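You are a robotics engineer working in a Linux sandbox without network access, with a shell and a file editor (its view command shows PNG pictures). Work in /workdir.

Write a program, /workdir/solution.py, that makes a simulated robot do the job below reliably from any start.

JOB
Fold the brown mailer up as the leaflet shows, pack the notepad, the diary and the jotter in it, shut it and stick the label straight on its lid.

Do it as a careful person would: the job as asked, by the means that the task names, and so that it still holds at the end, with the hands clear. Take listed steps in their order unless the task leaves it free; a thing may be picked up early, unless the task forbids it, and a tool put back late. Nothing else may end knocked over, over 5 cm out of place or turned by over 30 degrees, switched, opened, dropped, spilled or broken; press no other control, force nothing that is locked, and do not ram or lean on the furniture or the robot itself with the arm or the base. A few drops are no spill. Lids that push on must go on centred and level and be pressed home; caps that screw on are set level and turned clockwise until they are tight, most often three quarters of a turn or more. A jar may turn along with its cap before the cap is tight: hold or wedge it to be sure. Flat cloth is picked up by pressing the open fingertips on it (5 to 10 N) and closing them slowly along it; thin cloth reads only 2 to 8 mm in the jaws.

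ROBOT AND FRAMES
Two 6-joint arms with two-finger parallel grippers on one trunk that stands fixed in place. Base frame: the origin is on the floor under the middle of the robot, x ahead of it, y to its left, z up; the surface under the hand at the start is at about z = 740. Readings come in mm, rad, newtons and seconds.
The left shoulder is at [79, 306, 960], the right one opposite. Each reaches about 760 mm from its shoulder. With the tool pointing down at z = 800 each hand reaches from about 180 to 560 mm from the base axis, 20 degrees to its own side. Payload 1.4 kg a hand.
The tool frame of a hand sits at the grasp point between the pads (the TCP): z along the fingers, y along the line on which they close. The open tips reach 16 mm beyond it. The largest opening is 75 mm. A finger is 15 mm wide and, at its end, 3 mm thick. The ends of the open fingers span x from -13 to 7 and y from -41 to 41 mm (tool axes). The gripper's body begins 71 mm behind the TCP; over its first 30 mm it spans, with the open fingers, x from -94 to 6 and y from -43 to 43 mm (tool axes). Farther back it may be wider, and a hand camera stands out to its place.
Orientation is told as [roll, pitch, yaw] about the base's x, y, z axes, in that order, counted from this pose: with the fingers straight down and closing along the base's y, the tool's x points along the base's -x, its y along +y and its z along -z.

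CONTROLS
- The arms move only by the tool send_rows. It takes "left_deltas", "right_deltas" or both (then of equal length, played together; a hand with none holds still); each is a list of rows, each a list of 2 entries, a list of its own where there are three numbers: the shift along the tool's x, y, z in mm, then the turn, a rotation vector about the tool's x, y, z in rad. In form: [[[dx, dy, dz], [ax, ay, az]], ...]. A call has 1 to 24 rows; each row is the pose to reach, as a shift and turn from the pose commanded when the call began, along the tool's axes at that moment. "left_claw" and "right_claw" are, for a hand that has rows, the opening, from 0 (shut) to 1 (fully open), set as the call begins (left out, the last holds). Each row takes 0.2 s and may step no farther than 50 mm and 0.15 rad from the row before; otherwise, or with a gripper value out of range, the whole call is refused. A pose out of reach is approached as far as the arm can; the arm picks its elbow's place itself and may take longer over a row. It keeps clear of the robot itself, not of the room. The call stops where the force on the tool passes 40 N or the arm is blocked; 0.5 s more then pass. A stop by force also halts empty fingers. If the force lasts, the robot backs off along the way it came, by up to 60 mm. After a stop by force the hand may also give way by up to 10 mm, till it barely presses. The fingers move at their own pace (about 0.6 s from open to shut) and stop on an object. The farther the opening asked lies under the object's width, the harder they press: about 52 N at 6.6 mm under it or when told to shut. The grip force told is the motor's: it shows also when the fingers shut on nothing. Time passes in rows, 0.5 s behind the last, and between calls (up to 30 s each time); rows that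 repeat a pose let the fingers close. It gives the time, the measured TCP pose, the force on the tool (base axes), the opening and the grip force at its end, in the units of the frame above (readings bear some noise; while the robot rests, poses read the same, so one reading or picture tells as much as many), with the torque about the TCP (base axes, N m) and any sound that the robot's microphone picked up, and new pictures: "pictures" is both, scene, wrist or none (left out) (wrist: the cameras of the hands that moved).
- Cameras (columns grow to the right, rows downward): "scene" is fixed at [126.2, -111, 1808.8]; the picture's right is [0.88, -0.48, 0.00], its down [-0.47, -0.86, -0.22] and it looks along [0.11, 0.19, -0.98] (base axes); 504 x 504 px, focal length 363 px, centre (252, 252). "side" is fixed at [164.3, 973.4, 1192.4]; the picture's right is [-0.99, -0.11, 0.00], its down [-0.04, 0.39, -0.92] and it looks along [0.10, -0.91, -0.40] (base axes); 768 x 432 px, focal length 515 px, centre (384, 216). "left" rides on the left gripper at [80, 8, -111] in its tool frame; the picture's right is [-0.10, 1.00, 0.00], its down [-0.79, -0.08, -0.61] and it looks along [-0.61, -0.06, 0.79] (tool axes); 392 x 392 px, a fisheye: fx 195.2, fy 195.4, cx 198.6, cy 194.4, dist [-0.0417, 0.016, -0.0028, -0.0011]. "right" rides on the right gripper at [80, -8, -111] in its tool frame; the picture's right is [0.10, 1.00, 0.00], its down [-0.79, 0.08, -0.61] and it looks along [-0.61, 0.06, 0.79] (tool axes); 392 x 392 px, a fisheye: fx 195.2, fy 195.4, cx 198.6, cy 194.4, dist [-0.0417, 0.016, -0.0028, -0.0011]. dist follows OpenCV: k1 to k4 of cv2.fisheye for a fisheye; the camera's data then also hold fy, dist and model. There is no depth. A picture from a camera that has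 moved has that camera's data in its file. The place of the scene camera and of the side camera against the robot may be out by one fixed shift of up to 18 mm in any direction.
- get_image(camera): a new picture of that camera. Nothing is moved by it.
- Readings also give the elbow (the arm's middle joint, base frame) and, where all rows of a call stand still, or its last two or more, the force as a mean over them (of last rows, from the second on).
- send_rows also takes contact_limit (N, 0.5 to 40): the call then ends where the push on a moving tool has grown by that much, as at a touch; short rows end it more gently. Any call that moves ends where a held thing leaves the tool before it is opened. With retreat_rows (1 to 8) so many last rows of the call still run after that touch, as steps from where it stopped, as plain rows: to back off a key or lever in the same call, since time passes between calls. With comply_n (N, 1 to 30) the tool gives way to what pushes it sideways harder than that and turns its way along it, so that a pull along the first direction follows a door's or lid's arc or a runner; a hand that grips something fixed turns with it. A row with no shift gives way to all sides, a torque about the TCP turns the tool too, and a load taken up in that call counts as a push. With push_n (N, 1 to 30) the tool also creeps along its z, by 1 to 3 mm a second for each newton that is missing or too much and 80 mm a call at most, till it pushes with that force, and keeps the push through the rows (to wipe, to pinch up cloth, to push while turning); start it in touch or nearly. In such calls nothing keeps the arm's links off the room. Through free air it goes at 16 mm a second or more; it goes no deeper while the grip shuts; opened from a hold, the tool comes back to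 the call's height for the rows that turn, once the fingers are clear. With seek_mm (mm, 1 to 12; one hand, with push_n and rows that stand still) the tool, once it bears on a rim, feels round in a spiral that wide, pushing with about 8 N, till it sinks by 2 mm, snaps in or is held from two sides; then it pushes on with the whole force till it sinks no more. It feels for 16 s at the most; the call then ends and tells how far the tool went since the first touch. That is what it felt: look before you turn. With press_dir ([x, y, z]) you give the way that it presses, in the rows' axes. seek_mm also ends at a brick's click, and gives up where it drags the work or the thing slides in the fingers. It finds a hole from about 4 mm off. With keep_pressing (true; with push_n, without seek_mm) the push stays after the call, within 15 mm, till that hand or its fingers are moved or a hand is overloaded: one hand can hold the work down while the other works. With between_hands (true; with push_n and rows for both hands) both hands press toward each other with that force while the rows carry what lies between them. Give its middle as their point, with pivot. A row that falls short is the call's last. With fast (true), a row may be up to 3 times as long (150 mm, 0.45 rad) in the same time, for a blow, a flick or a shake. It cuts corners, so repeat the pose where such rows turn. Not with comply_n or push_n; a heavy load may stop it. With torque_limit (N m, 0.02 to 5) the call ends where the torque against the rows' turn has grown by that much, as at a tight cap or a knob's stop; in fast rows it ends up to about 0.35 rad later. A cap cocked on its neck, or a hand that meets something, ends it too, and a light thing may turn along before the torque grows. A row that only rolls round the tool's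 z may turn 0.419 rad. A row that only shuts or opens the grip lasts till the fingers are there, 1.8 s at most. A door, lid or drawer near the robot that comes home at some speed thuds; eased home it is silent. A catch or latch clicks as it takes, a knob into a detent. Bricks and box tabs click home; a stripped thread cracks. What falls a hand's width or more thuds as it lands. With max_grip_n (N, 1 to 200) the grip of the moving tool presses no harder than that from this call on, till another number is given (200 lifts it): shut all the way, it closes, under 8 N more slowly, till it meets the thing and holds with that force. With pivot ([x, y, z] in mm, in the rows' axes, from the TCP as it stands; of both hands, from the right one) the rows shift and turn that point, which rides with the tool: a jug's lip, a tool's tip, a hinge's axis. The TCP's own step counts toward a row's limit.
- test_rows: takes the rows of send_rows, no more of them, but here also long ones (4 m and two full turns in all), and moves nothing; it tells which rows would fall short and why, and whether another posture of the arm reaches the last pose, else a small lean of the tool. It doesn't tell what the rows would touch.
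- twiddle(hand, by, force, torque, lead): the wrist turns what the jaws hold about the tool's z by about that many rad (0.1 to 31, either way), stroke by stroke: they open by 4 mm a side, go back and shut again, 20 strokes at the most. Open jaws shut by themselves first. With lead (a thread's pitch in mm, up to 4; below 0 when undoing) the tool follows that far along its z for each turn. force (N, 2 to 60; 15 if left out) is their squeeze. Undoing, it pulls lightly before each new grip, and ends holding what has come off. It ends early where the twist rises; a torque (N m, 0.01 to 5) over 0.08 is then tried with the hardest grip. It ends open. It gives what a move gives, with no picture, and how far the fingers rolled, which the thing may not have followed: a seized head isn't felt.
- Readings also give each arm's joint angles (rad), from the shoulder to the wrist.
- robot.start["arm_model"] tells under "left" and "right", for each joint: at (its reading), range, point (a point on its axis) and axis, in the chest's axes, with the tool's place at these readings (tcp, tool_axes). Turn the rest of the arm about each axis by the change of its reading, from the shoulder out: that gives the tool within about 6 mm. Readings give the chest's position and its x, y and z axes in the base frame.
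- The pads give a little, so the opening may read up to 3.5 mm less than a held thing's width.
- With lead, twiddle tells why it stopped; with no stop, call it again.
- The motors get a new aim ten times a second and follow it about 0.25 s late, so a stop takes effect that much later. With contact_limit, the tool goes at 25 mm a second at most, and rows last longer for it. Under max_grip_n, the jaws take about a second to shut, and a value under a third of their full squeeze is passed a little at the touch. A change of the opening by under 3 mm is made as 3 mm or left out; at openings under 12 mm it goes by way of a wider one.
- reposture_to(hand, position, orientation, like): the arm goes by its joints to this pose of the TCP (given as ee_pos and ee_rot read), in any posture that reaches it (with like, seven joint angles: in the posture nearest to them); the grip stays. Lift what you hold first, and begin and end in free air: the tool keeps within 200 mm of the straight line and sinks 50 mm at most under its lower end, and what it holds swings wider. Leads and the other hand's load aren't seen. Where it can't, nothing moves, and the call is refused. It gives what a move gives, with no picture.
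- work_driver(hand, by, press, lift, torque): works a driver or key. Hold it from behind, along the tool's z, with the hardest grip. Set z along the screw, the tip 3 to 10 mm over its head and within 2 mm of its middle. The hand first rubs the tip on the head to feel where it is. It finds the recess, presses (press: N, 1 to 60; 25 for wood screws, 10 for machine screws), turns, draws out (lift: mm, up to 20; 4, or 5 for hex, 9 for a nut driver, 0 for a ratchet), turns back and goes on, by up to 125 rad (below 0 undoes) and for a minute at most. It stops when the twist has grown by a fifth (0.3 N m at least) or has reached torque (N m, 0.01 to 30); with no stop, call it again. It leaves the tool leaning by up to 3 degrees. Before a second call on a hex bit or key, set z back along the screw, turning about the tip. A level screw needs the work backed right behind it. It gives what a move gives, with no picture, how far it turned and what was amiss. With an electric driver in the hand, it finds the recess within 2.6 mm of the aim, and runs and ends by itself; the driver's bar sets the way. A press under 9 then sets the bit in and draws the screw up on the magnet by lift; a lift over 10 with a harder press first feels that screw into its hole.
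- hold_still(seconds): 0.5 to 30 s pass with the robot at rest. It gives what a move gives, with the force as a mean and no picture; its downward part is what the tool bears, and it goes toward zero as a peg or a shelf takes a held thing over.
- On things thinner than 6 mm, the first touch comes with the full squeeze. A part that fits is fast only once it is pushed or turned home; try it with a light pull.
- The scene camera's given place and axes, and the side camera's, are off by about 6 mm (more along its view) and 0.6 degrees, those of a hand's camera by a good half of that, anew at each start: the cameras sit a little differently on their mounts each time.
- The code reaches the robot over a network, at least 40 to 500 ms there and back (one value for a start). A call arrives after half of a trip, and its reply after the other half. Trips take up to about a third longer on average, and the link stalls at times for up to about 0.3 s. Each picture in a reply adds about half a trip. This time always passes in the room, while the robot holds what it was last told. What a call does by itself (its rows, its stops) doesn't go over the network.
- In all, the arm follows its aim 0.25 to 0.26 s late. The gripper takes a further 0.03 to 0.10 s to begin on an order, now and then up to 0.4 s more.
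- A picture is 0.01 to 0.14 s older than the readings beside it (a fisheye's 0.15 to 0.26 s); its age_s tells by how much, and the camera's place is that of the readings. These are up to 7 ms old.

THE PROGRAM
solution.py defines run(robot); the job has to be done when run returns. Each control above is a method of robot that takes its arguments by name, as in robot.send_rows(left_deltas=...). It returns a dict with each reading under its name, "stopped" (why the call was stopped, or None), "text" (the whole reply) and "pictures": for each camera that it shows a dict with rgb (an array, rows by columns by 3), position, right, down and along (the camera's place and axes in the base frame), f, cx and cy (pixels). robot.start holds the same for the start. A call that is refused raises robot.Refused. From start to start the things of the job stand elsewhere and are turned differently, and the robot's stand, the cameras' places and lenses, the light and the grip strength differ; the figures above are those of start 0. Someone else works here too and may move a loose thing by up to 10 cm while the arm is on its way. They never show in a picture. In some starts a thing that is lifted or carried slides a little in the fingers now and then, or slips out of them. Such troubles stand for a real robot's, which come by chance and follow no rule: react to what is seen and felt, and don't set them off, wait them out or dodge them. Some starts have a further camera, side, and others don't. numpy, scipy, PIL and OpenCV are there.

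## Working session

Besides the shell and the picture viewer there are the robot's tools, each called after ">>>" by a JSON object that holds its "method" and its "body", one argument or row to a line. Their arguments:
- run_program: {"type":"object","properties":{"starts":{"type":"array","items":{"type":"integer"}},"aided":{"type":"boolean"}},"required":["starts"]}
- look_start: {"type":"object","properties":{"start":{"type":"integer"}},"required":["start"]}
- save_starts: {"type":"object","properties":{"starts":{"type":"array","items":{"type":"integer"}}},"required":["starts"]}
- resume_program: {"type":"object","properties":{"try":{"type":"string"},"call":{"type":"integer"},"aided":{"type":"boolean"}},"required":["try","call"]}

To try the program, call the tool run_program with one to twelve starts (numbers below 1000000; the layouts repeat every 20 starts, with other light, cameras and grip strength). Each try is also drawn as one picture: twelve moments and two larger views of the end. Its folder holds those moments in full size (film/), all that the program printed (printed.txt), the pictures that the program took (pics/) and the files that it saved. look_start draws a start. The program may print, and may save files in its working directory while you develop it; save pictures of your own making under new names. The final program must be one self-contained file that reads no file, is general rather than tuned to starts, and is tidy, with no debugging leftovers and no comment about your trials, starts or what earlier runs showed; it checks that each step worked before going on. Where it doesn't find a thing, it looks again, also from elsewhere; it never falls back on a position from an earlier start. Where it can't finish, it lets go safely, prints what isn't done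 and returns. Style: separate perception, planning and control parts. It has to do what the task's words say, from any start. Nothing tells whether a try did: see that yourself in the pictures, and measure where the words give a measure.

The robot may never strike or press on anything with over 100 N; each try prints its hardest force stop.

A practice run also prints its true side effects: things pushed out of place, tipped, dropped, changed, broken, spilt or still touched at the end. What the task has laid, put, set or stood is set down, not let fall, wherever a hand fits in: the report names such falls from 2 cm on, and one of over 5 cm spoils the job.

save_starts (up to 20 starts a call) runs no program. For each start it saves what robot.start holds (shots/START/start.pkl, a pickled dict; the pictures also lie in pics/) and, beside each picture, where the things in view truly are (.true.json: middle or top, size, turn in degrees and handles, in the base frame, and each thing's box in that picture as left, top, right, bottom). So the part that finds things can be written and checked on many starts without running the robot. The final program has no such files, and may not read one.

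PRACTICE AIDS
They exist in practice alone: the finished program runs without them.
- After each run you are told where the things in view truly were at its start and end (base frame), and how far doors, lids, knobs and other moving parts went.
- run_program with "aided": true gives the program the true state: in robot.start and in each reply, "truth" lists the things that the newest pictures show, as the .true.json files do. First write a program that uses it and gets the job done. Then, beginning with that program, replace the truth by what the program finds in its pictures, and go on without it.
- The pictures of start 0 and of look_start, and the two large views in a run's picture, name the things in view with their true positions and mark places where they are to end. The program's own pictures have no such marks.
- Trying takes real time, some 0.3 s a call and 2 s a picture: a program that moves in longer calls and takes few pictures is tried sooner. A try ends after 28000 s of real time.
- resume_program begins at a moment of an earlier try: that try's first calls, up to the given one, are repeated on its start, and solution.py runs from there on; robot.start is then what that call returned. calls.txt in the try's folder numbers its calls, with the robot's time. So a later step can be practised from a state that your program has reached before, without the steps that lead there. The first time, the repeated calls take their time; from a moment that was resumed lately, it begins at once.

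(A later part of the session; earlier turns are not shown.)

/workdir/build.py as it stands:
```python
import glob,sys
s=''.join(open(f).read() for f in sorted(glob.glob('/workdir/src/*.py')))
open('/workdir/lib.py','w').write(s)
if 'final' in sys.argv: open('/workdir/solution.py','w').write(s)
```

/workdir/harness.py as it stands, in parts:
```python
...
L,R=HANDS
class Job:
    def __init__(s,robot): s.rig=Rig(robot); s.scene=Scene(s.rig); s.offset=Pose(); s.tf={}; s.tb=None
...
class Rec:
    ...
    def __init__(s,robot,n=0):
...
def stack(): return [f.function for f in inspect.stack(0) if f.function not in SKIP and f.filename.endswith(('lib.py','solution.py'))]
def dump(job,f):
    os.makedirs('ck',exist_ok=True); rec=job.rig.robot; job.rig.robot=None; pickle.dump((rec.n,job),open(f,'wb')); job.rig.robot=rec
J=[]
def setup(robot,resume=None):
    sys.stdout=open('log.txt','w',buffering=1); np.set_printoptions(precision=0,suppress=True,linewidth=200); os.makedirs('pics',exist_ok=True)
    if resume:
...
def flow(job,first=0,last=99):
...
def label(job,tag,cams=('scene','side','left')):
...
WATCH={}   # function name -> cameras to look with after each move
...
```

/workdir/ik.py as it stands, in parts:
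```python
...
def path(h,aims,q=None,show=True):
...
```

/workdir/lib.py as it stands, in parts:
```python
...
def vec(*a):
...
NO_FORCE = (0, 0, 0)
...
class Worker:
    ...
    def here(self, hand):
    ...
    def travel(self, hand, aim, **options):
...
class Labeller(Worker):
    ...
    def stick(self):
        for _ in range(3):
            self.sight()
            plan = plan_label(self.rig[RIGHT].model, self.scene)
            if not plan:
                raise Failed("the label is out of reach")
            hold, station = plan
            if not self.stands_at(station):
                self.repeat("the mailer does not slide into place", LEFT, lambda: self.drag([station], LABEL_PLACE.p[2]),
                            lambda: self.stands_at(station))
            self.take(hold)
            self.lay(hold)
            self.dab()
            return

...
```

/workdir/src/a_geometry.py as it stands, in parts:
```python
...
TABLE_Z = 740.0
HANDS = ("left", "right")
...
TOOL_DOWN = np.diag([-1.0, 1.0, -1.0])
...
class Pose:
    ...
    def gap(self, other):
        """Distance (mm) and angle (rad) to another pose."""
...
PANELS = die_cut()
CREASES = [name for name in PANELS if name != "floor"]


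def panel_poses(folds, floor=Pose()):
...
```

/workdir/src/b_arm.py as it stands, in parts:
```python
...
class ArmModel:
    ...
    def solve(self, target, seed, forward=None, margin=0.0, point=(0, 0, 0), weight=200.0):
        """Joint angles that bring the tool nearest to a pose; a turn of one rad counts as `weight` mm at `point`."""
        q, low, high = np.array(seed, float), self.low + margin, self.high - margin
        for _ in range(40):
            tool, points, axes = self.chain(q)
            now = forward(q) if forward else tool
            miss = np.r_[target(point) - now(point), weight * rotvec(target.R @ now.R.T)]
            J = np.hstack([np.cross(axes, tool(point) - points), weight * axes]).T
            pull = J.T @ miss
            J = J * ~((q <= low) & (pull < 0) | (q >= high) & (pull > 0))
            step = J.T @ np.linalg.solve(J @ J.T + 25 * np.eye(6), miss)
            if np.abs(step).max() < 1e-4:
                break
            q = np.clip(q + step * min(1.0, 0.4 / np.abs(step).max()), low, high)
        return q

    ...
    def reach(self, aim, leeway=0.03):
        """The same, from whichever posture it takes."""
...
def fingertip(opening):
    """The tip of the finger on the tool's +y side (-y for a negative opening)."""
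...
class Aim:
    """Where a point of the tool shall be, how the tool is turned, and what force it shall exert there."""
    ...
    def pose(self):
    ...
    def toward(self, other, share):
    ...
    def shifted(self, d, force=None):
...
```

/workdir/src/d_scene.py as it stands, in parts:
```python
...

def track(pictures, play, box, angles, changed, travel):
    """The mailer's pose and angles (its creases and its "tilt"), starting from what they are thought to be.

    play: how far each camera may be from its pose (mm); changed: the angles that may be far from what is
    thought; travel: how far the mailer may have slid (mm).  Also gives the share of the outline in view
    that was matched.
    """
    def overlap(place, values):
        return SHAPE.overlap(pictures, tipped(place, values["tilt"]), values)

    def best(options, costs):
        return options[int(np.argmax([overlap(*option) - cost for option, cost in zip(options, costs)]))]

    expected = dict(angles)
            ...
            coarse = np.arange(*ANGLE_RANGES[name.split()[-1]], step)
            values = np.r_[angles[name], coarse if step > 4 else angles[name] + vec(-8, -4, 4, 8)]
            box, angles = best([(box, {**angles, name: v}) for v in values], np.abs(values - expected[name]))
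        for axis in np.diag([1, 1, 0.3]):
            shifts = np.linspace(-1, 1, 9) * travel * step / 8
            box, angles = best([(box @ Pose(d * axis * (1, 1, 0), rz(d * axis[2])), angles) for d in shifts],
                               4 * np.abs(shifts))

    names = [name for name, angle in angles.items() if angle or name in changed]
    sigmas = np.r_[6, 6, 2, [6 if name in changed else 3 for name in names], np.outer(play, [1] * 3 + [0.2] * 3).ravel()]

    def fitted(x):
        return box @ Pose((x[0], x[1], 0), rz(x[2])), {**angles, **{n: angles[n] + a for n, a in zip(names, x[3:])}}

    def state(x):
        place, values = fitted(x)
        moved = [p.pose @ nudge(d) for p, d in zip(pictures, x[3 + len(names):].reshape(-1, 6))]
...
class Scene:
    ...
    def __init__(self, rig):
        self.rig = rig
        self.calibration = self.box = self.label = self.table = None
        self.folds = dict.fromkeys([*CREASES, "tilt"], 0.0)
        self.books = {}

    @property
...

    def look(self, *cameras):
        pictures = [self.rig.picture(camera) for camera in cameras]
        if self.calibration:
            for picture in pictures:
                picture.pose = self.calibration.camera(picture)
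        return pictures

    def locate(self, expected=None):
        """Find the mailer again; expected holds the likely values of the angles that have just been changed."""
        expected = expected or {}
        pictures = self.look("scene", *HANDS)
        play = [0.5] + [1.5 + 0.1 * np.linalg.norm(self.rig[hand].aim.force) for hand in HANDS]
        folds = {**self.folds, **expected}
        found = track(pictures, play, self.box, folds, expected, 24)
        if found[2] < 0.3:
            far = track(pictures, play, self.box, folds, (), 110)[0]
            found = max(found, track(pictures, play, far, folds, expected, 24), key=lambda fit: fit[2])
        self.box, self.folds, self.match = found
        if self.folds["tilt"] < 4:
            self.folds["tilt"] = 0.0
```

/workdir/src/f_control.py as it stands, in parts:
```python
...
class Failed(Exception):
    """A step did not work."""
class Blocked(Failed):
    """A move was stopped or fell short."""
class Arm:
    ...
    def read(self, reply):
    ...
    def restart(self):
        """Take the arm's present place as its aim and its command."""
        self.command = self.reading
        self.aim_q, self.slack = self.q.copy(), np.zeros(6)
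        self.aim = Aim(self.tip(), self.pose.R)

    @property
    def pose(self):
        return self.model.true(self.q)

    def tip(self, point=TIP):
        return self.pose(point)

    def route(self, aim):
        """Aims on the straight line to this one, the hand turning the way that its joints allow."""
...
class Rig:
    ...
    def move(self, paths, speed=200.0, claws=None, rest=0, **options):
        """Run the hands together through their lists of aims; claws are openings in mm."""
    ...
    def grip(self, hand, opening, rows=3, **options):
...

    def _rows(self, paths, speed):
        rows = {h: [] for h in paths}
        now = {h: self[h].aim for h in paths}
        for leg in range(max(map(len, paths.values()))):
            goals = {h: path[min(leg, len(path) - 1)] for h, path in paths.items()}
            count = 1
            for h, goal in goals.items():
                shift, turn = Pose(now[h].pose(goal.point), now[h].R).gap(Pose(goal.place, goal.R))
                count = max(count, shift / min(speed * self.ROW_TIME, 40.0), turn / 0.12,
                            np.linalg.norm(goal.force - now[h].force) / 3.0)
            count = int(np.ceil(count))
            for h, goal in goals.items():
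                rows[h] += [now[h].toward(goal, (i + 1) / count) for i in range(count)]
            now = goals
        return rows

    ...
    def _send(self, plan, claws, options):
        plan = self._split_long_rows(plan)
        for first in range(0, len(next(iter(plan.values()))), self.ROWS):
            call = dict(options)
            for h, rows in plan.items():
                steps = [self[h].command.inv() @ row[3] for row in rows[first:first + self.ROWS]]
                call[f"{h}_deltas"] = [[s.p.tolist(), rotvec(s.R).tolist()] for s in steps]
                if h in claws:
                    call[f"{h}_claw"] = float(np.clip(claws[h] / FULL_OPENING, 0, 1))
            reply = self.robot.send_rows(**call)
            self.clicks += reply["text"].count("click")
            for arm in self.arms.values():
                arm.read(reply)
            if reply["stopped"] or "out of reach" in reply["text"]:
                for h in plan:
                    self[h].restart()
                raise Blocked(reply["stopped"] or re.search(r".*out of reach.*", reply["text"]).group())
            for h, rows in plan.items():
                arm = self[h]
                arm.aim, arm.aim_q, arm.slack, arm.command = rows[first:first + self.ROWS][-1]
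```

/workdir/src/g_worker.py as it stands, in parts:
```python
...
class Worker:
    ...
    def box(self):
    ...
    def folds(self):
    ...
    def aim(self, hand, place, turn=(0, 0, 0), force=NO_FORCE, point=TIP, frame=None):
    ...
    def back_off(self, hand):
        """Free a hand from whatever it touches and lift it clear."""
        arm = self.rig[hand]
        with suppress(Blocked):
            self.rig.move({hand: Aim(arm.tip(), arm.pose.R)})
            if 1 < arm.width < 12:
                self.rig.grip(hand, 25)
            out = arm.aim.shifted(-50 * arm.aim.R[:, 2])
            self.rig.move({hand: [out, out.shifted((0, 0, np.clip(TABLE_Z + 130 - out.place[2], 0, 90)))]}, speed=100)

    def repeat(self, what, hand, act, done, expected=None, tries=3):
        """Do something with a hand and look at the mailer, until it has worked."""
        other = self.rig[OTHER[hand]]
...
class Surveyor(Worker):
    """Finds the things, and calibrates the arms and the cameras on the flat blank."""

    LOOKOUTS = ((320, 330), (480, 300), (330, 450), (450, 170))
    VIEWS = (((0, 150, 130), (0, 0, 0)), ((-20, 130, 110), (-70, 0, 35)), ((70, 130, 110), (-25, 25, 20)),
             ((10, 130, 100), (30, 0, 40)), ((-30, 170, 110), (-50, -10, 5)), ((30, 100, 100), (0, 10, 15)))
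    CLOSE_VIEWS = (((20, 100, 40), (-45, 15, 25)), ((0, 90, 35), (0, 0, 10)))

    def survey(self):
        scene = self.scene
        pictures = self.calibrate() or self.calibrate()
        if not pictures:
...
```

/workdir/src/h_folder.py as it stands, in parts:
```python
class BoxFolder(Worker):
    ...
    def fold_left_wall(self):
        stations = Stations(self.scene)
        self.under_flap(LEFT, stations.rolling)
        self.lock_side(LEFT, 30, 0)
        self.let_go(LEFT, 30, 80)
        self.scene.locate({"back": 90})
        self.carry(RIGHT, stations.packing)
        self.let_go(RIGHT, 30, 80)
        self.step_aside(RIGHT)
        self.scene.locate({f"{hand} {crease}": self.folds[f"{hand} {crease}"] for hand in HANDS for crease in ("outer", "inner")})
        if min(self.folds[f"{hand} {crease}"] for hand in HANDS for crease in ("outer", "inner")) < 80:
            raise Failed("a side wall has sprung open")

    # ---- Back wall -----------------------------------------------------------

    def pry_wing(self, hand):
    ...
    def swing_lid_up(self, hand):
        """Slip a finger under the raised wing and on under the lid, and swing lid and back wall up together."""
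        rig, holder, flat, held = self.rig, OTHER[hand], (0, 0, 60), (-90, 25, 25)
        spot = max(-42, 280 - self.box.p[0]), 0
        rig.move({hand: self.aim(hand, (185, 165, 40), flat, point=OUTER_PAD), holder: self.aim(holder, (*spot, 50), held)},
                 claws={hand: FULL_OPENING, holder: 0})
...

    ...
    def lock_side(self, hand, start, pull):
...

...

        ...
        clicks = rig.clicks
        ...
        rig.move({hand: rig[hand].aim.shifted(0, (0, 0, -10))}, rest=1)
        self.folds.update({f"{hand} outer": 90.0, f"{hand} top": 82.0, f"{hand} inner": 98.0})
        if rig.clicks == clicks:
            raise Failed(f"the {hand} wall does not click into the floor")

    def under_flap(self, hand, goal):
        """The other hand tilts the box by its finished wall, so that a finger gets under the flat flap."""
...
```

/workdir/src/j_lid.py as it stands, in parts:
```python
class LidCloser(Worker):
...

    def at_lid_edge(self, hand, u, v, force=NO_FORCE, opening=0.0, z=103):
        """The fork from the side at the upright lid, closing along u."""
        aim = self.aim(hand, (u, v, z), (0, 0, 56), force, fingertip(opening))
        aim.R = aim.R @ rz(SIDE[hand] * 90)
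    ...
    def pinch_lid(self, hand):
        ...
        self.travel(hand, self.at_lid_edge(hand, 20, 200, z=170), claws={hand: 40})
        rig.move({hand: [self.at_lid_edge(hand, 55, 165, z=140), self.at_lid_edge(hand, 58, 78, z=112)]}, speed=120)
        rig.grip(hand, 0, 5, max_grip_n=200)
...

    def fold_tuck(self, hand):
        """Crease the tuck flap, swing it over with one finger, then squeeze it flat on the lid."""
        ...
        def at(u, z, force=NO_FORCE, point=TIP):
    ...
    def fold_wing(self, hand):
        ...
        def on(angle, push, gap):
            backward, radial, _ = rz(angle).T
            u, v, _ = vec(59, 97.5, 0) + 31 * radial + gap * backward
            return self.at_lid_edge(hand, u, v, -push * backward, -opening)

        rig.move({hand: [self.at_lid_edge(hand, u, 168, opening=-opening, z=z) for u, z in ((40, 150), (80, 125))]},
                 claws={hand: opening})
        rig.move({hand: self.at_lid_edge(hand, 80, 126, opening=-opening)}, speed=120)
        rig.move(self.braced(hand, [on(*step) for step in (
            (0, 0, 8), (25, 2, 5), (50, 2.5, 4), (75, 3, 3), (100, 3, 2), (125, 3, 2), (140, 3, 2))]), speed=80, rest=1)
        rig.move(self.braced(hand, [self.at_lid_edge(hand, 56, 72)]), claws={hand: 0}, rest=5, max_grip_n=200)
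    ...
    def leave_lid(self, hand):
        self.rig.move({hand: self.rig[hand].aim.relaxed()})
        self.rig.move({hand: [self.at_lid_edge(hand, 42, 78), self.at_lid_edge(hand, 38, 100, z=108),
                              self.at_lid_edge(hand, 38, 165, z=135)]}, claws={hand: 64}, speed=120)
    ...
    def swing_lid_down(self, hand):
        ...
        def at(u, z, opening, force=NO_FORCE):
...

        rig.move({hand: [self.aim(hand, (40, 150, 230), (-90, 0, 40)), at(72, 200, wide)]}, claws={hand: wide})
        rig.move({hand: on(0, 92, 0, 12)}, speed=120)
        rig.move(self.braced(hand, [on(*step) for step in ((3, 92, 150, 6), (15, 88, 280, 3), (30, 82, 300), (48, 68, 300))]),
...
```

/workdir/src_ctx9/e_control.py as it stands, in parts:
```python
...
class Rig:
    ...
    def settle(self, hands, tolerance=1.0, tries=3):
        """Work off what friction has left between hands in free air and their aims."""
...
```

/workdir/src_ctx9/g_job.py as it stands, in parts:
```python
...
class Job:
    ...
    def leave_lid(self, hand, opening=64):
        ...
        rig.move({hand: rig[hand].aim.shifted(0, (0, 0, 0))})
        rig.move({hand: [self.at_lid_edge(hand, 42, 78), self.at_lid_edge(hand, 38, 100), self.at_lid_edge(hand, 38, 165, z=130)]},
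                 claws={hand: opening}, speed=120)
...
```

```bash
cd /workdir && python3 - <<'E'
import re
def sub(f,a,b,n=1):
    s=open(f).read(); assert s.count(a)>=1,(f,a); open(f,'w').write(s.replace(a,b) if n==0 else s.replace(a,b,n))
sub('src/b_arm.py','''            pull = J.T @ miss
            J = J * ~((q <= low) & (pull < 0) | (q >= high) & (pull > 0))
            step = J.T @ np.linalg.solve(J @ J.T + 25 * np.eye(6), miss)
''','''            for _ in range(3):
                step = J.T @ np.linalg.solve(J @ J.T + 25 * np.eye(6), miss)
                at_limit = (q <= low) & (step < 0) | (q >= high) & (step > 0)
                if not at_limit.any():
                    break
                J = J * ~at_limit
''')
sub('src/g_worker.py','((320, 330), (480, 300), (330, 450), (450, 170))','((320, 330), (450, 300), (330, 450), (420, 170))')
sub('src/h_folder.py','''(0, 0, 60), (-90, 25, 25)
        spot = max(-42, 280 - self.box.p[0]), 0''','''(0, 0, 60), (-90, 22, 25)
        spot = max(-42, 295 - self.box.p[0]), 0''')
sub('src/j_lid.py','''        aim = self.aim(hand, (u, v, z), (0, 0, 56), force, fingertip(opening))''','''        aim = self.aim(hand, (u, v, z), (0, 0, np.interp(z, (115, 170), (70, 50))), force, fingertip(opening))''')
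sub('src/j_lid.py','"""The fork from the side at the upright lid, closing along u."""','"""The fork from the side at the upright lid, closing along u, and so flat that its webs miss the tuck flap."""')
sub('src/j_lid.py','self.at_lid_edge(hand, 55, 165, z=140)','self.at_lid_edge(hand, 57, 165, z=125)')
# falling short
sub('src/f_control.py','''            if reply["stopped"] or "out of reach" in reply["text"]:
                for h in plan:
                    self[h].restart()
                raise Blocked(reply["stopped"] or re.search(r".*out of reach.*", reply["text"]).group())
            for h, rows in plan.items():
                arm = self[h]
                arm.aim, arm.aim_q, arm.slack, arm.command = rows[first:first + self.ROWS][-1]
''','''            if reply["stopped"]:
                for h in plan:
                    self[h].restart()
                raise Blocked(reply["stopped"])
            short = re.search(r"(left|right) hand out of reach.*?row (\\d+).*?short by ([\\d.]+) mm", reply["text"])
            for h, rows in plan.items():
                done = rows[first:first + (int(short[2]) if short else self.ROWS)]
                self[h].advance(done, float(short[3]) if short and h == short[1] else 0.0)
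                self[h].adrift |= bool(short)
            if short:
                raise Blocked(f"the {short[1]} hand falls short")
''')
sub('src/f_control.py','''        self.aim = Aim(self.tip(), self.pose.R)

''','''        self.aim = Aim(self.tip(), self.pose.R)
        self.adrift = False         # whether the command is known only roughly

    def advance(self, rows, short):
        """Note that these rows have been run, the last one but for so many mm."""
        before = rows[-2][3] if len(rows) > 1 else self.command
        self.aim, self.aim_q, self.slack, command = rows[-1]
        self.command = command.toward(before, min(1.0, short / (command.gap(before)[0] + 1e-6)))

''')
sub('src/f_control.py','''    def _rows(self, paths, speed):''','''    def settle(self, hand):
        """In free air: command a hand to where it is, so that its command is known exactly again."""
        arm = self[hand]
        there = arm.reading
        turn = Rotation.from_matrix(there.R @ TOOL_DOWN).as_euler("xyz")
        reply = self.robot.reposture_to(hand=hand, position=there.p.tolist(), orientation=turn.tolist(),
                                        like=np.insert(arm.q, 2, 0.0).tolist())
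        arm.read(reply)
        arm.restart()
        if not reply["stopped"]:
            arm.command = there

    def _rows(self, paths, speed):''')
sub('src/g_worker.py','''        with suppress(Blocked):
            self.rig.move({hand: Aim(arm.tip(), arm.pose.R)})
            if 1 < arm.width < 12:
                self.rig.grip(hand, 25)
            out = arm.aim.shifted(-50 * arm.aim.R[:, 2])
            self.rig.move({hand: [out, out.shifted((0, 0, np.clip(TABLE_Z + 130 - out.place[2], 0, 90)))]}, speed=100)
''','''        with suppress(Blocked):
            self.rig.move({hand: Aim(arm.tip(), arm.pose.R)})
            if 1 < arm.width < 12:
                self.rig.grip(hand, 25)
            out = arm.aim.shifted(np.maximum(-50 * arm.aim.R[:, 2], (min(0.0, 330 - arm.aim.place[0]), -50, -50)))
            self.rig.move({hand: [out, out.shifted((0, 0, np.clip(TABLE_Z + 130 - out.place[2], 0, 90)))]}, speed=100)
            if arm.adrift:
                self.rig.settle(hand)
''')
# fixed creases
sub('src/d_scene.py','def track(pictures, play, box, angles, changed, travel):','def track(pictures, play, box, angles, changed, travel, locked=()):')
sub('src/d_scene.py','''    thought; travel: how far the mailer may have slid (mm).  Also gives the share of the outline in view
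    that was matched.''','''    thought; travel: how far the mailer may have slid (mm); locked: the angles that cannot change.  Also gives
    the share of the outline in view that was matched.''')
sub('src/d_scene.py','if angle or name in changed]','if name in changed or angle and name not in locked]')
sub('src/d_scene.py','''        self.books = {}
''','''        self.books, self.locked = {}, set()
''')
sub('src/d_scene.py','''        found = track(pictures, play, self.box, folds, expected, 24)
        if found[2] < 0.3:
            far = track(pictures, play, self.box, folds, (), 110)[0]
            found = max(found, track(pictures, play, far, folds, expected, 24), key=lambda fit: fit[2])
''','''        found = track(pictures, play, self.box, folds, expected, 24, self.locked)
        if found[2] < 0.3:
            far = track(pictures, play, self.box, folds, (), 110, self.locked)[0]
            found = max(found, track(pictures, play, far, folds, expected, 24, self.locked), key=lambda fit: fit[2])
''')
sub('src/h_folder.py','''        self.folds.update({f"{hand} outer": 90.0, f"{hand} top": 82.0, f"{hand} inner": 98.0})
        if rig.clicks == clicks:
            raise Failed(f"the {hand} wall does not click into the floor")
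''','''        if rig.clicks == clicks:
            raise Failed(f"the {hand} wall does not click into the floor")
        self.scene.lock({f"{hand} {crease}": angle for crease, angle in LOCKED_SIDE.items()})
''')
sub('src/h_folder.py','''            raise Failed("a side wall has sprung open")
''','''            raise Failed("a side wall has sprung open")
        self.scene.lock({"front": 90.0, "back": 90.0, **{f"{hand} {crease}": angle for hand in HANDS
                                                         for crease, angle in LOCKED_SIDE.items()}})
''')
sub('src/a_geometry.py','''CREASES = [name for name in PANELS if name != "floor"]
''','''CREASES = [name for name in PANELS if name != "floor"]
LOCKED_SIDE = {"front ear": 90.0, "back ear": 90.0, "outer": 90.0, "top": 82.0, "inner": 98.0}
''')
sub('src/d_scene.py','''    def look(self, *cameras):''','''    def lock(self, angles):
        self.folds.update(angles)
        self.locked.update(angles)

    def look(self, *cameras):''')
sub('harness.py',"job.rig.robot=rec\n        print(","job.rig.robot=rec\n        for a in job.rig.arms.values(): a.__dict__.setdefault('adrift',False)\n        job.scene.__dict__.setdefault('locked',set())\n        print(")
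E
python3 build.py && python3 t45.py | awk '{print $1,$2,$3,$4,$5,$NF}' | tr '\n' ';' && cat dryall && ./dryall
cat > solution.py <<'E'
import sys; sys.path.insert(0,'/workdir'); from harness import *
@guard
def run(robot):
    job=setup(robot,('105_start4','9')); WATCH['swing_lid_down']=('side',); WATCH['fold_wing']=()
    job.scene.lock({"front": 90.0, "back": 90.0, **{f"{hand} {crease}": angle for hand in HANDS for crease, angle in LOCKED_SIDE.items()}})
    flow(job,9); label(job,'end')
E
```

```text
15 left 480 300 200 True;15 left 450 300 200 True;15 left 450 300 170 True;15 left 330 450 200 True;15 left 450 170 200 True;15 right 480 300 200 True;15 right 450 300 200 True;15 right 450 300 170 True;15 right 330 450 200 True;15 right 450 170 200 True;2 left 480 300 200 True;2 left 450 300 200 True;2 left 450 300 170 True;2 left 330 450 200 True;2 left 450 170 200 True;2 right 480 300 200 True;2 right 450 300 200 True;2 right 450 300 170 True;2 right 330 450 200 True;2 right 450 170 200 True;#!/bin/bash
cd /workdir; python3 dry.py 0 1 2 3 4 5 6 7 8 9 > o1 2>&1 &
python3 dry.py 10 11 12 13 14 15 16 17 18 19 > o2 2>&1; wait; cat o1 o2 | sed -E 's/\[[0-9]+ calls.*//'
0: A(335,50) B(390,105) R(400,0) P(360,0) slid n(237,468)>(270,465) d(304,347)>(405,420) j(506,322)>(525,435) end(400,0)/0 | fold_wingR:feeder=-3 leave_lidR:feeder=-13 
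1: A(335,0) B(390,0) R(400,0) P(360,0) slid n(590,138)>(510,435) d(588,274)>(525,330) j(435,228)>(405,315) end(360,0)/0 |  
2: A(335,0) B(390,0) R(400,0) P(360,0) slid d(430,302)>(480,330) j(638,253)>(525,450) end(360,0)/0 | fold_wingR:feeder=-11 leave_lidR:feeder=7 
3: A(335,125) B(390,95) R(400,15) P(360,55) slid j(511,375)>(510,435) end(400,55)/0 | pry_wingR:dev=-3 
4: A(335,0) B(390,80) R(400,0) P(360,0) slid d(557,352)>(495,405) j(635,451)>(525,525) end(360,0)/0 |  
5: A(315,20) B(390,50) R(400,0) P(360,0) slid n(252,469)>(270,480) end(360,0)/0 | fold_wingR:feeder=-6 leave_lidR:feeder=-10 takeR:plate=3 
6: A(335,100) B(390,150) R(400,35) P(360,35) slid n(228,411)>(285,435) j(546,340)>(525,480) end(360,35)/0 | take_lidL:dev=-3 fold_wingR:feeder=-27 leave_lidR:feeder=-27 
7: A(335,0) B(390,60) R(400,0) P(360,0) slid n(542,285)>(525,360) d(421,236)>(435,465) end(400,0)/0 | fold_wingR:feeder=-15 leave_lidR:feeder=-10 
8: A(335,0) B(390,0) R(400,0) P(360,0) slid n(329,241)>(300,300) j(629,169)>(525,450) end(360,0)/0 | slideL:camx=-0 
9: A(335,0) B(390,5) R(400,0) P(360,0) slid n(482,272)>(390,315) j(633,285)>(525,300) end(400,0)/0 | fold_wingR:feeder=-15 leave_lidR:feeder=7 
10: A(330,0) B(390,10) R(400,0) P(360,0) slid n(499,280)>(495,315) d(220,232)>(285,300) j(486,165)>(330,435) end(360,0)/0 | raise_sideR:feeder=7 fold_wingR:feeder=6 leave_lidR:feeder=7 
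11: A(335,0) B(390,0) R(400,0) P(360,0) slid n(530,156)>(525,285) d(258,266)>(285,300) end(360,0)/20 |  
12: A(305,0) B(390,0) R(400,0) P(360,0) slid n(219,289)>(285,300) d(435,223)>(390,375) j(569,172)>(525,330) end(360,0)/0 | catch_front_wallR:plate=3 
13: A(335,5) B(390,70) R(400,0) P(360,0) slid d(345,317)>(270,345) j(448,310)>(465,375) end(400,0)/0 | fold_wingR:feeder=-27 leave_lidR:feeder=-15 
14: A(335,75) B(390,135) R(400,10) P(360,10) slid n(290,380)>(285,435) d(402,365)>(405,450) j(539,346)>(525,450) end(360,10)/0 | fold_wingR:feeder=-27 leave_lidR:feeder=-27 
15: A(335,0) B(390,50) R(400,0) P(360,0) slid n(342,322)>(345,345) j(472,270)>(270,435) end(360,0)/0 | fold_wingR:feeder=-12 
16: A(335,0) B(390,0) R(400,0) P(360,0) slid n(423,223)>(330,300) j(595,145)>(525,285) end(360,0)/20 |  
17: A(335,80) B(390,140) R(400,20) P(360,15) slid n(314,399)>(300,435) j(627,350)>(495,585) end(360,15)/0 | fold_wingR:feeder=-27 leave_lidR:feeder=-27 
18: A(335,0) B(390,0) R(400,0) P(360,0) slid d(506,238)>(420,435) end(360,0)/0 |  
19: A(335,30) B(390,90) R(400,0) P(360,0) slid j(518,335)>(525,390) end(400,0)/0 | fold_wingR:feeder=-23 leave_lidR:feeder=-22 
```

>>> {"method": "resume_program", "body": {
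  "try": "runs/105_start4",
  "call": 333,
  "aided": true
}}

```text
start 4: the program ran to its end; ended at 577 s after 56 calls; force stops 0; side effects: order box lid is still touched; order box left dust is still touched; order box flap is still touched; picture: runs/108_start4/film.png
truly, at the start (base frame, mm): brown mailer middle [401.0, 107.0, 741.0], turned -95.0 degrees; notepad middle [380.0, 444.0, 748.0], turned 79.0 degrees; brown mailer inside top [405.0, 107.0, 743.0], turned -95.0 degrees; diary middle [557.0, 352.0, 748.0], turned 38.0 degrees; jotter middle [635.0, 451.0, 748.0], turned 5.0 degrees; label middle [559.0, -234.0, 815.0], turned -109.0 degrees; brown mailer right front ear middle [304.0, -16.0, 741.0], turned to -0.0 degrees (shut 90.0, open 0.0); brown mailer front wall middle [314.0, 115.0, 741.0], turned to 0.0 degrees (shut 90.0, open 0.0); brown mailer right outer wall middle [390.0, -30.0, 741.0], turned to 0.0 degrees (shut 90.0, open 0.0); brown mailer right wall top middle [387.0, -62.0, 741.0], turned to 0.0 degrees (shut 90.0, open 0.0); brown mailer right inner wall middle [384.0, -94.0, 741.0], turned to 0.0 degrees (shut 90.0, open 0.0); brown mailer right back ear middle [477.0, -31.0, 741.0], turned to 0.0 degrees (shut 90.0, open 0.0); brown mailer back wall middle [489.0, 100.0, 741.0], turned to -0.0 degrees (shut 90.0, open 0.0); brown mailer left front ear middle [326.0, 245.0, 741.0], turned to -0.0 degrees (shut 90.0, open 0.0); brown mailer left outer wall middle [413.0, 244.0, 741.0], turned to 0.0 degrees (shut 90.0, open 0.0); brown mailer right lid wing middle [566.0, -26.0, 741.0], turned to 0.0 degrees (shut 90.0, open 0.0)
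truly, at the end (base frame, mm): brown mailer middle [365.0, -1.0, 741.0], turned -90.0 degrees; notepad middle [365.0, 1.0, 751.0], turned -91.0 degrees; brown mailer inside top [369.0, -1.0, 743.0], turned -90.0 degrees; diary middle [361.0, -2.0, 767.0], turned -89.0 degrees; jotter middle [362.0, -3.0, 783.0], turned -90.0 degrees; label middle [559.0, -234.0, 815.0], turned -109.0 degrees; brown mailer left lid wing middle [423.0, 117.0, 858.0], turned to 3.5 degrees (shut 90.0, open 0.0); brown mailer left wall top middle [366.0, 104.0, 800.0], turned to 81.0 degrees (shut 90.0, open 0.0); brown mailer tuck flap middle [420.0, -1.0, 889.0], turned to 171.8 degrees (shut 90.0, open 0.0); brown mailer lid middle [424.0, -1.0, 857.0], turned to 0.5 degrees (shut 90.0, open 0.0); brown mailer left inner wall middle [366.0, 101.0, 772.0], turned to 98.2 degrees (shut 90.0, open 0.0); brown mailer left outer wall middle [366.0, 108.0, 771.0], turned to 89.6 degrees (shut 90.0, open 0.0); brown mailer left front ear middle [333.0, 105.0, 769.0], turned to 89.5 degrees (shut 90.0, open 0.0); brown mailer back wall middle [424.0, -1.0, 771.0], turned to 90.0 degrees (shut 90.0, open 0.0); brown mailer right lid wing middle [423.0, -119.0, 858.0], turned to 0.2 degrees (shut 90.0, open 0.0); brown mailer front wall middle [306.0, 0.0, 770.0], turned to 89.5 degrees (shut 90.0, open 0.0)
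truly, parts that move: brown mailer right front ear turns from 90 (shut) to 0 (open) degrees: -0 at the start, -0 to -0 on the way, -0 at the end; brown mailer front wall turns from 90 (shut) to 0 (open) degrees: 0 at the start, 0 to 89.5 on the way, 89.5 at the end; brown mailer right outer wall turns from 90 (shut) to 0 (open) degrees: 0 at the start, 0 to 0 on the way, 0 at the end; brown mailer right wall top turns from 90 (shut) to 0 (open) degrees: 0 at the start, 0 to 0 on the way, 0 at the end; brown mailer right inner wall turns from 90 (shut) to 0 (open) degrees: 0 at the start, 0 to 0 on the way, 0 at the end; brown mailer right back ear turns from 90 (shut) to 0 (open) degrees: 0 at the start, 0 to 0 on the way, 0 at the end; brown mailer back wall turns from 90 (shut) to 0 (open) degrees: -0 at the start, -0 to 90.1 on the way, 90 at the end; brown mailer left front ear turns from 90 (shut) to 0 (open) degrees: -0 at the start, -0 to 89.5 on the way, 89.5 at the end
```

```bash
cd /workdir && ./lg 108
```

```text
#### 108_start4
resumed at 333 off 0.3
== 9 fold_flaps @333
 [336] loc fold_flaps (364,-4,-1)
 [343] loc fold_flaps (363,-4,-0) Lw=3
 [357] loc fold_flaps (363,-4,-1) tuck=172 THINKS tuck=13
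 [371] loc fold_flaps (363,-4,-1) THINKS tuck=12
 [385] loc fold_flaps (363,-4,-1) THINKS tuck=12
EXC Failed the tuck crease does not stay folded [('fold_flaps', 1865)]
 [385] at exc l [57 81 105] e[-1 2 -7] F[-0 1 11] w2 | r [39 4 213] e[1 -1 -2] F[-0 1 -2] w64
 [389] exc (363,-4,-1)
END
```

```bash
cd /workdir && cat > ed.py <<'E'
def sub(f,a,b,n=1):
    f='/workdir/'+f; s=open(f).read(); assert s.count(a)>=1,(f,a); open(f,'w').write(s.replace(a,b) if n==0 else s.replace(a,b,n))
def between(f,a,b,new):
    f='/workdir/'+f; s=open(f).read(); i=s.index(a); j=s.index(b,i+1) if b else len(s); open(f,'w').write(s[:i]+new+s[j:])
E
python3 - <<'E'
from ed import *
between('src/j_lid.py','    def at_lid_edge','    def fold_tuck','''    def at_lid_edge(self, hand, u, v, force=NO_FORCE, opening=0.0, z=106):
        """The fork from the side at the upright lid, closing along u, its webs turned away from the tuck flap."""
        return self.aim(hand, (u, v, z), (90, 0, 48), force, fingertip(opening))

    def pinch_lid(self, hand):
        rig = self.rig
        self.travel(hand, self.at_lid_edge(hand, 30, 200, z=160), claws={hand: 40})
        rig.move({hand: [self.at_lid_edge(hand, 57, 165, z=130), self.at_lid_edge(hand, 58, 80)]}, speed=120)
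        rig.grip(hand, 0, 5, max_grip_n=200)
        rig.move({hand: self.at_lid_edge(hand, 58, 80, (0, 0, -12))}, rest=1)

''')
sub('src/j_lid.py','''            return self.at_lid_edge(hand, u, v, -push * backward, -opening)

        rig.move({hand: [self.at_lid_edge(hand, u, 168, opening=-opening, z=z) for u, z in ((40, 150), (80, 125))]},
                 claws={hand: opening})
        rig.move({hand: self.at_lid_edge(hand, 80, 126, opening=-opening)}, speed=120)
''','''            return self.at_lid_edge(hand, u, v, -push * backward, opening)

        if self.here(hand)[2] > 170:
            rig.move({hand: self.aim(hand, (20, 170, 215), (-60, 5, 45))})
        self.travel(hand, self.at_lid_edge(hand, 20, 190, opening=opening, z=150), claws={hand: opening})
        rig.move({hand: [self.at_lid_edge(hand, 80, v, opening=opening, z=z) for v, z in ((168, 125), (126, 106))]}, speed=120)
''')
sub('src/j_lid.py','self.at_lid_edge(hand, 38, 100, z=108)','self.at_lid_edge(hand, 38, 100)')
E
python3 build.py && ./dryall | sed -E 's/slid.*end/end/'
```

```text
0: A(335,50) B(390,105) R(400,0) P(360,0) end(400,0)/0 | fold_wingR:feeder=7 leave_lidR:feeder=7 
1: A(335,0) B(390,0) R(400,0) P(360,0) end(360,0)/0 |  
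2: A(335,0) B(390,0) R(400,0) P(360,0) end(360,0)/0 |  
3: A(335,125) B(390,95) R(400,15) P(360,55) end(400,55)/0 | pry_wingR:dev=-3 
4: A(335,0) B(390,80) R(400,0) P(360,0) end(360,0)/0 |  
5: A(315,20) B(390,50) R(400,0) P(360,0) end(360,0)/0 | takeR:plate=3 
6: A(335,100) B(390,150) R(400,35) P(360,35) end(360,35)/0 | take_lidL:dev=-3 fold_wingR:feeder=7 leave_lidR:feeder=7 
7: A(335,0) B(390,60) R(400,0) P(360,0) end(400,0)/0 | fold_wingR:feeder=7 
8: A(335,0) B(390,0) R(400,0) P(360,0) end(360,0)/0 | slideL:camx=-0 
9: A(335,0) B(390,5) R(400,0) P(360,0) end(400,0)/0 |  
10: A(330,0) B(390,10) R(400,0) P(360,0) end(360,0)/0 | raise_sideR:feeder=7 
11: A(335,0) B(390,0) R(400,0) P(360,0) end(360,0)/20 |  
12: A(305,0) B(390,0) R(400,0) P(360,0) end(360,0)/0 | catch_front_wallR:plate=3 
13: A(335,5) B(390,70) R(400,0) P(360,0) end(400,0)/0 | fold_wingR:feeder=7 leave_lidR:feeder=8 
14: A(335,75) B(390,135) R(400,10) P(360,10) end(360,10)/0 | fold_wingR:feeder=7 leave_lidR:feeder=7 
15: A(335,0) B(390,50) R(400,0) P(360,0) end(360,0)/0 | fold_wingR:feeder=7 
16: A(335,0) B(390,0) R(400,0) P(360,0) end(360,0)/20 |  
17: A(335,80) B(390,140) R(400,20) P(360,15) end(360,15)/0 | fold_wingR:feeder=7 leave_lidR:feeder=7 
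18: A(335,0) B(390,0) R(400,0) P(360,0) end(360,0)/0 |  
19: A(335,30) B(390,90) R(400,0) P(360,0) end(400,0)/0 | fold_wingR:feeder=7 
```

>>> {"method": "resume_program", "body": {
  "try": "runs/105_start4",
  "call": 333,
  "aided": true
}}

```text
start 4: the program ran to its end; ended at 634 s after 105 calls; force stops 0; side effects: none; picture: runs/109_start4/film.png
truly, at the start (base frame, mm): brown mailer middle [401.0, 107.0, 741.0], turned -95.0 degrees; notepad middle [380.0, 444.0, 748.0], turned 79.0 degrees; brown mailer inside top [405.0, 107.0, 743.0], turned -95.0 degrees; diary middle [557.0, 352.0, 748.0], turned 38.0 degrees; jotter middle [635.0, 451.0, 748.0], turned 5.0 degrees; label middle [559.0, -234.0, 815.0], turned -109.0 degrees; brown mailer right front ear middle [304.0, -16.0, 741.0], turned to -0.0 degrees (shut 90.0, open 0.0); brown mailer front wall middle [314.0, 115.0, 741.0], turned to 0.0 degrees (shut 90.0, open 0.0); brown mailer right outer wall middle [390.0, -30.0, 741.0], turned to 0.0 degrees (shut 90.0, open 0.0); brown mailer right wall top middle [387.0, -62.0, 741.0], turned to 0.0 degrees (shut 90.0, open 0.0); brown mailer right inner wall middle [384.0, -94.0, 741.0], turned to 0.0 degrees (shut 90.0, open 0.0); brown mailer right back ear middle [477.0, -31.0, 741.0], turned to 0.0 degrees (shut 90.0, open 0.0); brown mailer back wall middle [489.0, 100.0, 741.0], turned to -0.0 degrees (shut 90.0, open 0.0); brown mailer left front ear middle [326.0, 245.0, 741.0], turned to -0.0 degrees (shut 90.0, open 0.0); brown mailer left outer wall middle [413.0, 244.0, 741.0], turned to 0.0 degrees (shut 90.0, open 0.0); brown mailer right lid wing middle [566.0, -26.0, 741.0], turned to 0.0 degrees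 (shut 90.0, open 0.0)
truly, at the end (base frame, mm): brown mailer middle [348.0, -6.0, 741.0], turned -93.0 degrees; notepad middle [356.0, -9.0, 751.0], turned -89.0 degrees; brown mailer inside top [352.0, -6.0, 743.0], turned -93.0 degrees; diary middle [352.0, -11.0, 767.0], turned -86.0 degrees; jotter middle [355.0, -12.0, 783.0], turned -87.0 degrees; label middle [559.0, -234.0, 815.0], turned -109.0 degrees; brown mailer left lid wing middle [389.0, 84.0, 858.0], turned to 102.3 degrees (shut 90.0, open 0.0); brown mailer left wall top middle [353.0, 99.0, 800.0], turned to 83.5 degrees (shut 90.0, open 0.0); brown mailer left outer wall middle [353.0, 102.0, 771.0], turned to 89.6 degrees (shut 90.0, open 0.0); brown mailer left inner wall middle [353.0, 95.0, 772.0], turned to 95.8 degrees (shut 90.0, open 0.0); brown mailer tuck flap middle [380.0, -8.0, 912.0], turned to 93.2 degrees (shut 90.0, open 0.0); brown mailer lid middle [406.0, -9.0, 857.0], turned to 0.1 degrees (shut 90.0, open 0.0); brown mailer back wall middle [406.0, -9.0, 771.0], turned to 90.4 degrees (shut 90.0, open 0.0); brown mailer front wall middle [289.0, -3.0, 770.0], turned to 89.6 degrees (shut 90.0, open 0.0); brown mailer right lid wing middle [380.0, -100.0, 858.0], turned to 103.4 degrees (shut 90.0, open 0.0); brown mailer right wall top middle [343.0, -111.0, 800.0], turned to 80.1 degrees (shut 90.0, open 0.0)
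truly, parts that move: brown mailer right front ear turns from 90 (shut) to 0 (open) degrees: -0 at the start, -0 to 89.5 on the way, 89.5 at the end; brown mailer front wall turns from 90 (shut) to 0 (open) degrees: 0 at the start, 0 to 89.6 on the way, 89.6 at the end; brown mailer right outer wall turns from 90 (shut) to 0 (open) degrees: 0 at the start, 0 to 89.6 on the way, 89.6 at the end; brown mailer right wall top turns from 90 (shut) to 0 (open) degrees: 0 at the start, 0 to 80.1 on the way, 80.1 at the end; brown mailer right inner wall turns from 90 (shut) to 0 (open) degrees: 0 at the start, 0 to 99.1 on the way, 99.1 at the end; brown mailer right back ear turns from 90 (shut) to 0 (open) degrees: 0 at the start, 0 to 0 on the way, 0 at the end; brown mailer back wall turns from 90 (shut) to 0 (open) degrees: -0 at the start, -0 to 91 on the way, 90.4 at the end; brown mailer left front ear turns from 90 (shut) to 0 (open) degrees: -0 at the start, -0 to 90 on the way, 89.5 at the end
```

```bash
cd /workdir && ./lg 109
```

```text
#### 109_start4
resumed at 333 off 0.3
== 9 fold_flaps @333
 [336] loc fold_flaps (364,-4,-1)
 [344] loc fold_flaps (363,-4,-0) Lw=1
 [358] loc fold_flaps (364,-4,-0) tuck=93
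 [359] fold_wing l [58 82 100] e[-1 2 -6] F[-2 1 14] w2 | r [19 -171 214] e[-1 -1 -1] F[-1 -0 -2] w64
 [361] travel l [58 82 100] e[-1 2 -6] F[-2 0 12] w2 | r [19 -190 148] e[-1 0 -2] F[1 1 2] w64
 [362] fold_wing l [58 82 100] e[-1 2 -6] F[-2 -1 12] w2 | r [81 -125 105] e[1 1 -1] F[-0 -1 1] w64
 [363] fold_wing l [54 81 101] e[-5 1 -5] F[0 3 13] w2 | r [54 -77 111] e[17 -2 5] F[-1 -3 2] w63
 [364] fold_wing l [55 82 100] e[-4 1 -6] F[-1 1 14] w2 | r [61 -73 104] e[5 -1 -2] F[6 -2 -1] w0
 [365] fold_wing l [55 82 100] e[-4 1 -6] F[-1 2 15] w2 | r [57 -82 85] e[1 -10 -21] F[2 0 2] w0
 [368] loc fold_flaps (357,-2,-3) Lw=3 Rw=20 THINKS Rw=0
 [369] travel l [54 77 100] e[-8 -4 -6] F[-1 -0 13] w2 | r [17 -192 146] e[-3 -2 -4] F[-0 1 -3] w64
 [370] fold_wing l [55 77 100] e[-7 -4 -6] F[-1 -2 11] w2 | r [79 -126 105] e[-1 0 -1] F[0 -1 2] w64
 [371] fold_wing l [51 78 100] e[-10 -3 -6] F[-1 3 13] w2 | r [57 -80 107] e[19 -5 1] F[-2 -5 2] w63
 [372] fold_wing l [53 79 101] e[-9 -2 -5] F[-2 2 14] w2 | r [64 -74 104] e[8 -2 -2] F[6 -1 -2] w0
 [373] fold_wing l [53 79 101] e[-8 -2 -5] F[-1 2 14] w2 | r [60 -83 87] e[4 -11 -19] F[3 -1 3] w0
 [376] loc fold_flaps (349,-4,-4) Rw=27 THINKS Rw=0
 [377] travel l [58 79 100] e[-11 -5 -6] F[-1 -1 12] w2 | r [20 -191 149] e[-0 -1 -1] F[-0 0 -2] w64
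 [378] fold_wing l [58 80 100] e[-10 -5 -6] F[-2 -1 12] w2 | r [79 -126 106] e[-1 0 0] F[2 -1 1] w64
 [379] fold_wing l [57 79 101] e[-11 -6 -5] F[1 0 12] w2 | r [42 -76 106] e[4 -1 -0] F[-4 -3 2] w64
 [380] fold_wing l [58 80 100] e[-10 -5 -6] F[-2 -0 13] w2 | r [54 -72 103] e[-2 -0 -3] F[4 -2 -0] w6
 [381] fold_wing l [58 80 100] e[-10 -5 -6] F[-4 1 12] w2 | r [54 -74 100] e[-2 -2 -6] F[5 -1 5] w6
 [384] loc fold_flaps (344,-7,-4) Rw=172 THINKS Rw=0
 [387] travel l [20 190 148] e[-0 0 -2] F[-4 -2 -0] w64 | r [58 -70 101] e[-3 -1 -5] F[5 -1 5] w5
 [388] fold_wing l [81 126 108] e[1 0 2] F[0 1 0] w64 | r [58 -70 101] e[-3 -1 -5] F[4 -1 4] w5
 [389] fold_wing l [43 78 105] e[5 3 -1] F[-5 3 1] w64 | r [56 -69 101] e[-4 -1 -5] F[4 -2 5] w5
 [390] fold_wing l [57 75 103] e[1 3 -3] F[5 3 0] w5 | r [56 -70 100] e[-5 -2 -6] F[1 -2 5] w5
 [391] fold_wing l [57 76 101] e[1 4 -5] F[2 2 5] w5 | r [56 -70 100] e[-5 -2 -6] F[1 -1 5] w5
 [394] loc fold_flaps (343,-6,-5) Lw=172 THINKS Lw=6
 [401] loc fold_flaps (346,-10,-3) Lw=102 Rw=103
== 10 shut @401
 [412] loc shut (345,-10,-3)
 [423] loc shut (345,-10,-3)
 [434] loc shut (345,-10,-3)
EXC Failed the lid crease does not stay folded [('shut', 1879)]
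 [434] at exc l [16 148 130] e[2 1 0] F[-0 -0 -2] w0 | r [26 -275 242] e[-0 -0 -0] F[-3 3 -1] w64
 [438] exc (346,-10,-3)
END
```

```bash
cd /workdir && python3 - <<'E'
from ed import *
sub('src/j_lid.py','''            u, v, _ = vec(59, 97.5, 0) + 31 * radial + gap * backward
            return self.at_lid_edge(hand, u, v, -push * backward, opening)''','''            u, v, _ = vec(59, 97.5, 0) + np.interp(angle, (75, 140), (37, 31)) * radial + gap * backward
            return self.at_lid_edge(hand, u, v, push * (0.2 * radial - backward), opening)''')
sub('src/j_lid.py','(0, 0, 8), (25, 2, 5), (50, 2.5, 4), (75, 3, 3), (100, 3, 2), (125, 3, 2), (140, 3, 2))','(0, 0, 8), (25, 3.5, 4), (50, 4.5, 2), (75, 4.5, 2), (100, 4, 2), (125, 3.5, 2), (140, 3, 2))')
sub('src/j_lid.py','((168, 125), (126, 106))','((168, 125), (134, 106))')
sub('src/j_lid.py','''        rig.move({hand: [self.aim(hand, (40, 150, 230), (-90, 0, 40)), at(72, 200, wide)]}, claws={hand: wide})
''','''        self.travel(hand, self.aim(hand, (20, 190, 220), (-90, 0, 40)), claws={hand: wide})
        rig.move({hand: at(72, 200, wide)})
''')
s=open('harness.py').read()
s+='''
def _binit(e,*a):
    Exception.__init__(e,*a)
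    if J: print('   BLOCKED',str(a[0])[:70],'/'.join([n for n in stack() if n not in('_binit','commands','route')][:2]))
Blocked.__init__=_binit
'''
open('harness.py','w').write(s)
E
python3 build.py
```

```text
(no output)
```

>>> {"method": "resume_program", "body": {
  "try": "runs/105_start4",
  "call": 333,
  "aided": true
}}

```text
start 4: the program ran to its end; ended at 672 s after 141 calls; force stops 0; side effects: none; picture: runs/110_start4/film.png
truly, at the start (base frame, mm): brown mailer middle [401.0, 107.0, 741.0], turned -95.0 degrees; notepad middle [380.0, 444.0, 748.0], turned 79.0 degrees; brown mailer inside top [405.0, 107.0, 743.0], turned -95.0 degrees; diary middle [557.0, 352.0, 748.0], turned 38.0 degrees; jotter middle [635.0, 451.0, 748.0], turned 5.0 degrees; label middle [559.0, -234.0, 815.0], turned -109.0 degrees; brown mailer right front ear middle [304.0, -16.0, 741.0], turned to -0.0 degrees (shut 90.0, open 0.0); brown mailer front wall middle [314.0, 115.0, 741.0], turned to 0.0 degrees (shut 90.0, open 0.0); brown mailer right outer wall middle [390.0, -30.0, 741.0], turned to 0.0 degrees (shut 90.0, open 0.0); brown mailer right wall top middle [387.0, -62.0, 741.0], turned to 0.0 degrees (shut 90.0, open 0.0); brown mailer right inner wall middle [384.0, -94.0, 741.0], turned to 0.0 degrees (shut 90.0, open 0.0); brown mailer right back ear middle [477.0, -31.0, 741.0], turned to 0.0 degrees (shut 90.0, open 0.0); brown mailer back wall middle [489.0, 100.0, 741.0], turned to -0.0 degrees (shut 90.0, open 0.0); brown mailer left front ear middle [326.0, 245.0, 741.0], turned to -0.0 degrees (shut 90.0, open 0.0); brown mailer left outer wall middle [413.0, 244.0, 741.0], turned to 0.0 degrees (shut 90.0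, open 0.0); brown mailer right lid wing middle [566.0, -26.0, 741.0], turned to 0.0 degrees (shut 90.0, open 0.0)
truly, at the end (base frame, mm): brown mailer middle [361.0, 0.0, 741.0], turned -91.0 degrees; label middle [559.0, -234.0, 815.0], turned -109.0 degrees; brown mailer left wall top middle [364.0, 105.0, 800.0], turned to 83.1 degrees (shut 90.0, open 0.0); brown mailer left lid wing middle [359.0, 92.0, 795.0], turned to 101.9 degrees (shut 90.0, open 0.0); brown mailer left outer wall middle [364.0, 108.0, 771.0], turned to 89.6 degrees (shut 90.0, open 0.0); brown mailer lid middle [364.0, 0.0, 815.0], turned to 73.3 degrees (shut 90.0, open 0.0); brown mailer tuck flap middle [307.0, 1.0, 805.0], turned to 101.2 degrees (shut 90.0, open 0.0); brown mailer front wall middle [302.0, 1.0, 770.0], turned to 89.3 degrees (shut 90.0, open 0.0); brown mailer right lid wing middle [355.0, -92.0, 795.0], turned to 103.1 degrees (shut 90.0, open 0.0); brown mailer right wall top middle [359.0, -106.0, 800.0], turned to 80.3 degrees (shut 90.0, open 0.0); brown mailer right inner wall middle [359.0, -102.0, 772.0], turned to 98.9 degrees (shut 90.0, open 0.0); brown mailer right outer wall middle [359.0, -109.0, 771.0], turned to 89.6 degrees (shut 90.0, open 0.0); brown mailer back wall middle [420.0, -2.0, 771.0], turned to 91.1 degrees (shut 90.0, open 0.0); label feeder middle [595.0, -247.0, 777.0], turned -109.0 degrees
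truly, parts that move: brown mailer right front ear turns from 90 (shut) to 0 (open) degrees: -0 at the start, -0 to 89.5 on the way, 89.5 at the end; brown mailer front wall turns from 90 (shut) to 0 (open) degrees: 0 at the start, 0 to 89.5 on the way, 89.3 at the end; brown mailer right outer wall turns from 90 (shut) to 0 (open) degrees: 0 at the start, 0 to 89.6 on the way, 89.6 at the end; brown mailer right wall top turns from 90 (shut) to 0 (open) degrees: 0 at the start, 0 to 80.3 on the way, 80.3 at the end; brown mailer right inner wall turns from 90 (shut) to 0 (open) degrees: 0 at the start, 0 to 99.1 on the way, 98.9 at the end; brown mailer right back ear turns from 90 (shut) to 0 (open) degrees: 0 at the start, 0 to 0 on the way, 0 at the end; brown mailer back wall turns from 90 (shut) to 0 (open) degrees: -0 at the start, -0 to 91.3 on the way, 91.1 at the end; brown mailer left front ear turns from 90 (shut) to 0 (open) degrees: -0 at the start, -0 to 90 on the way, 90 at the end
```

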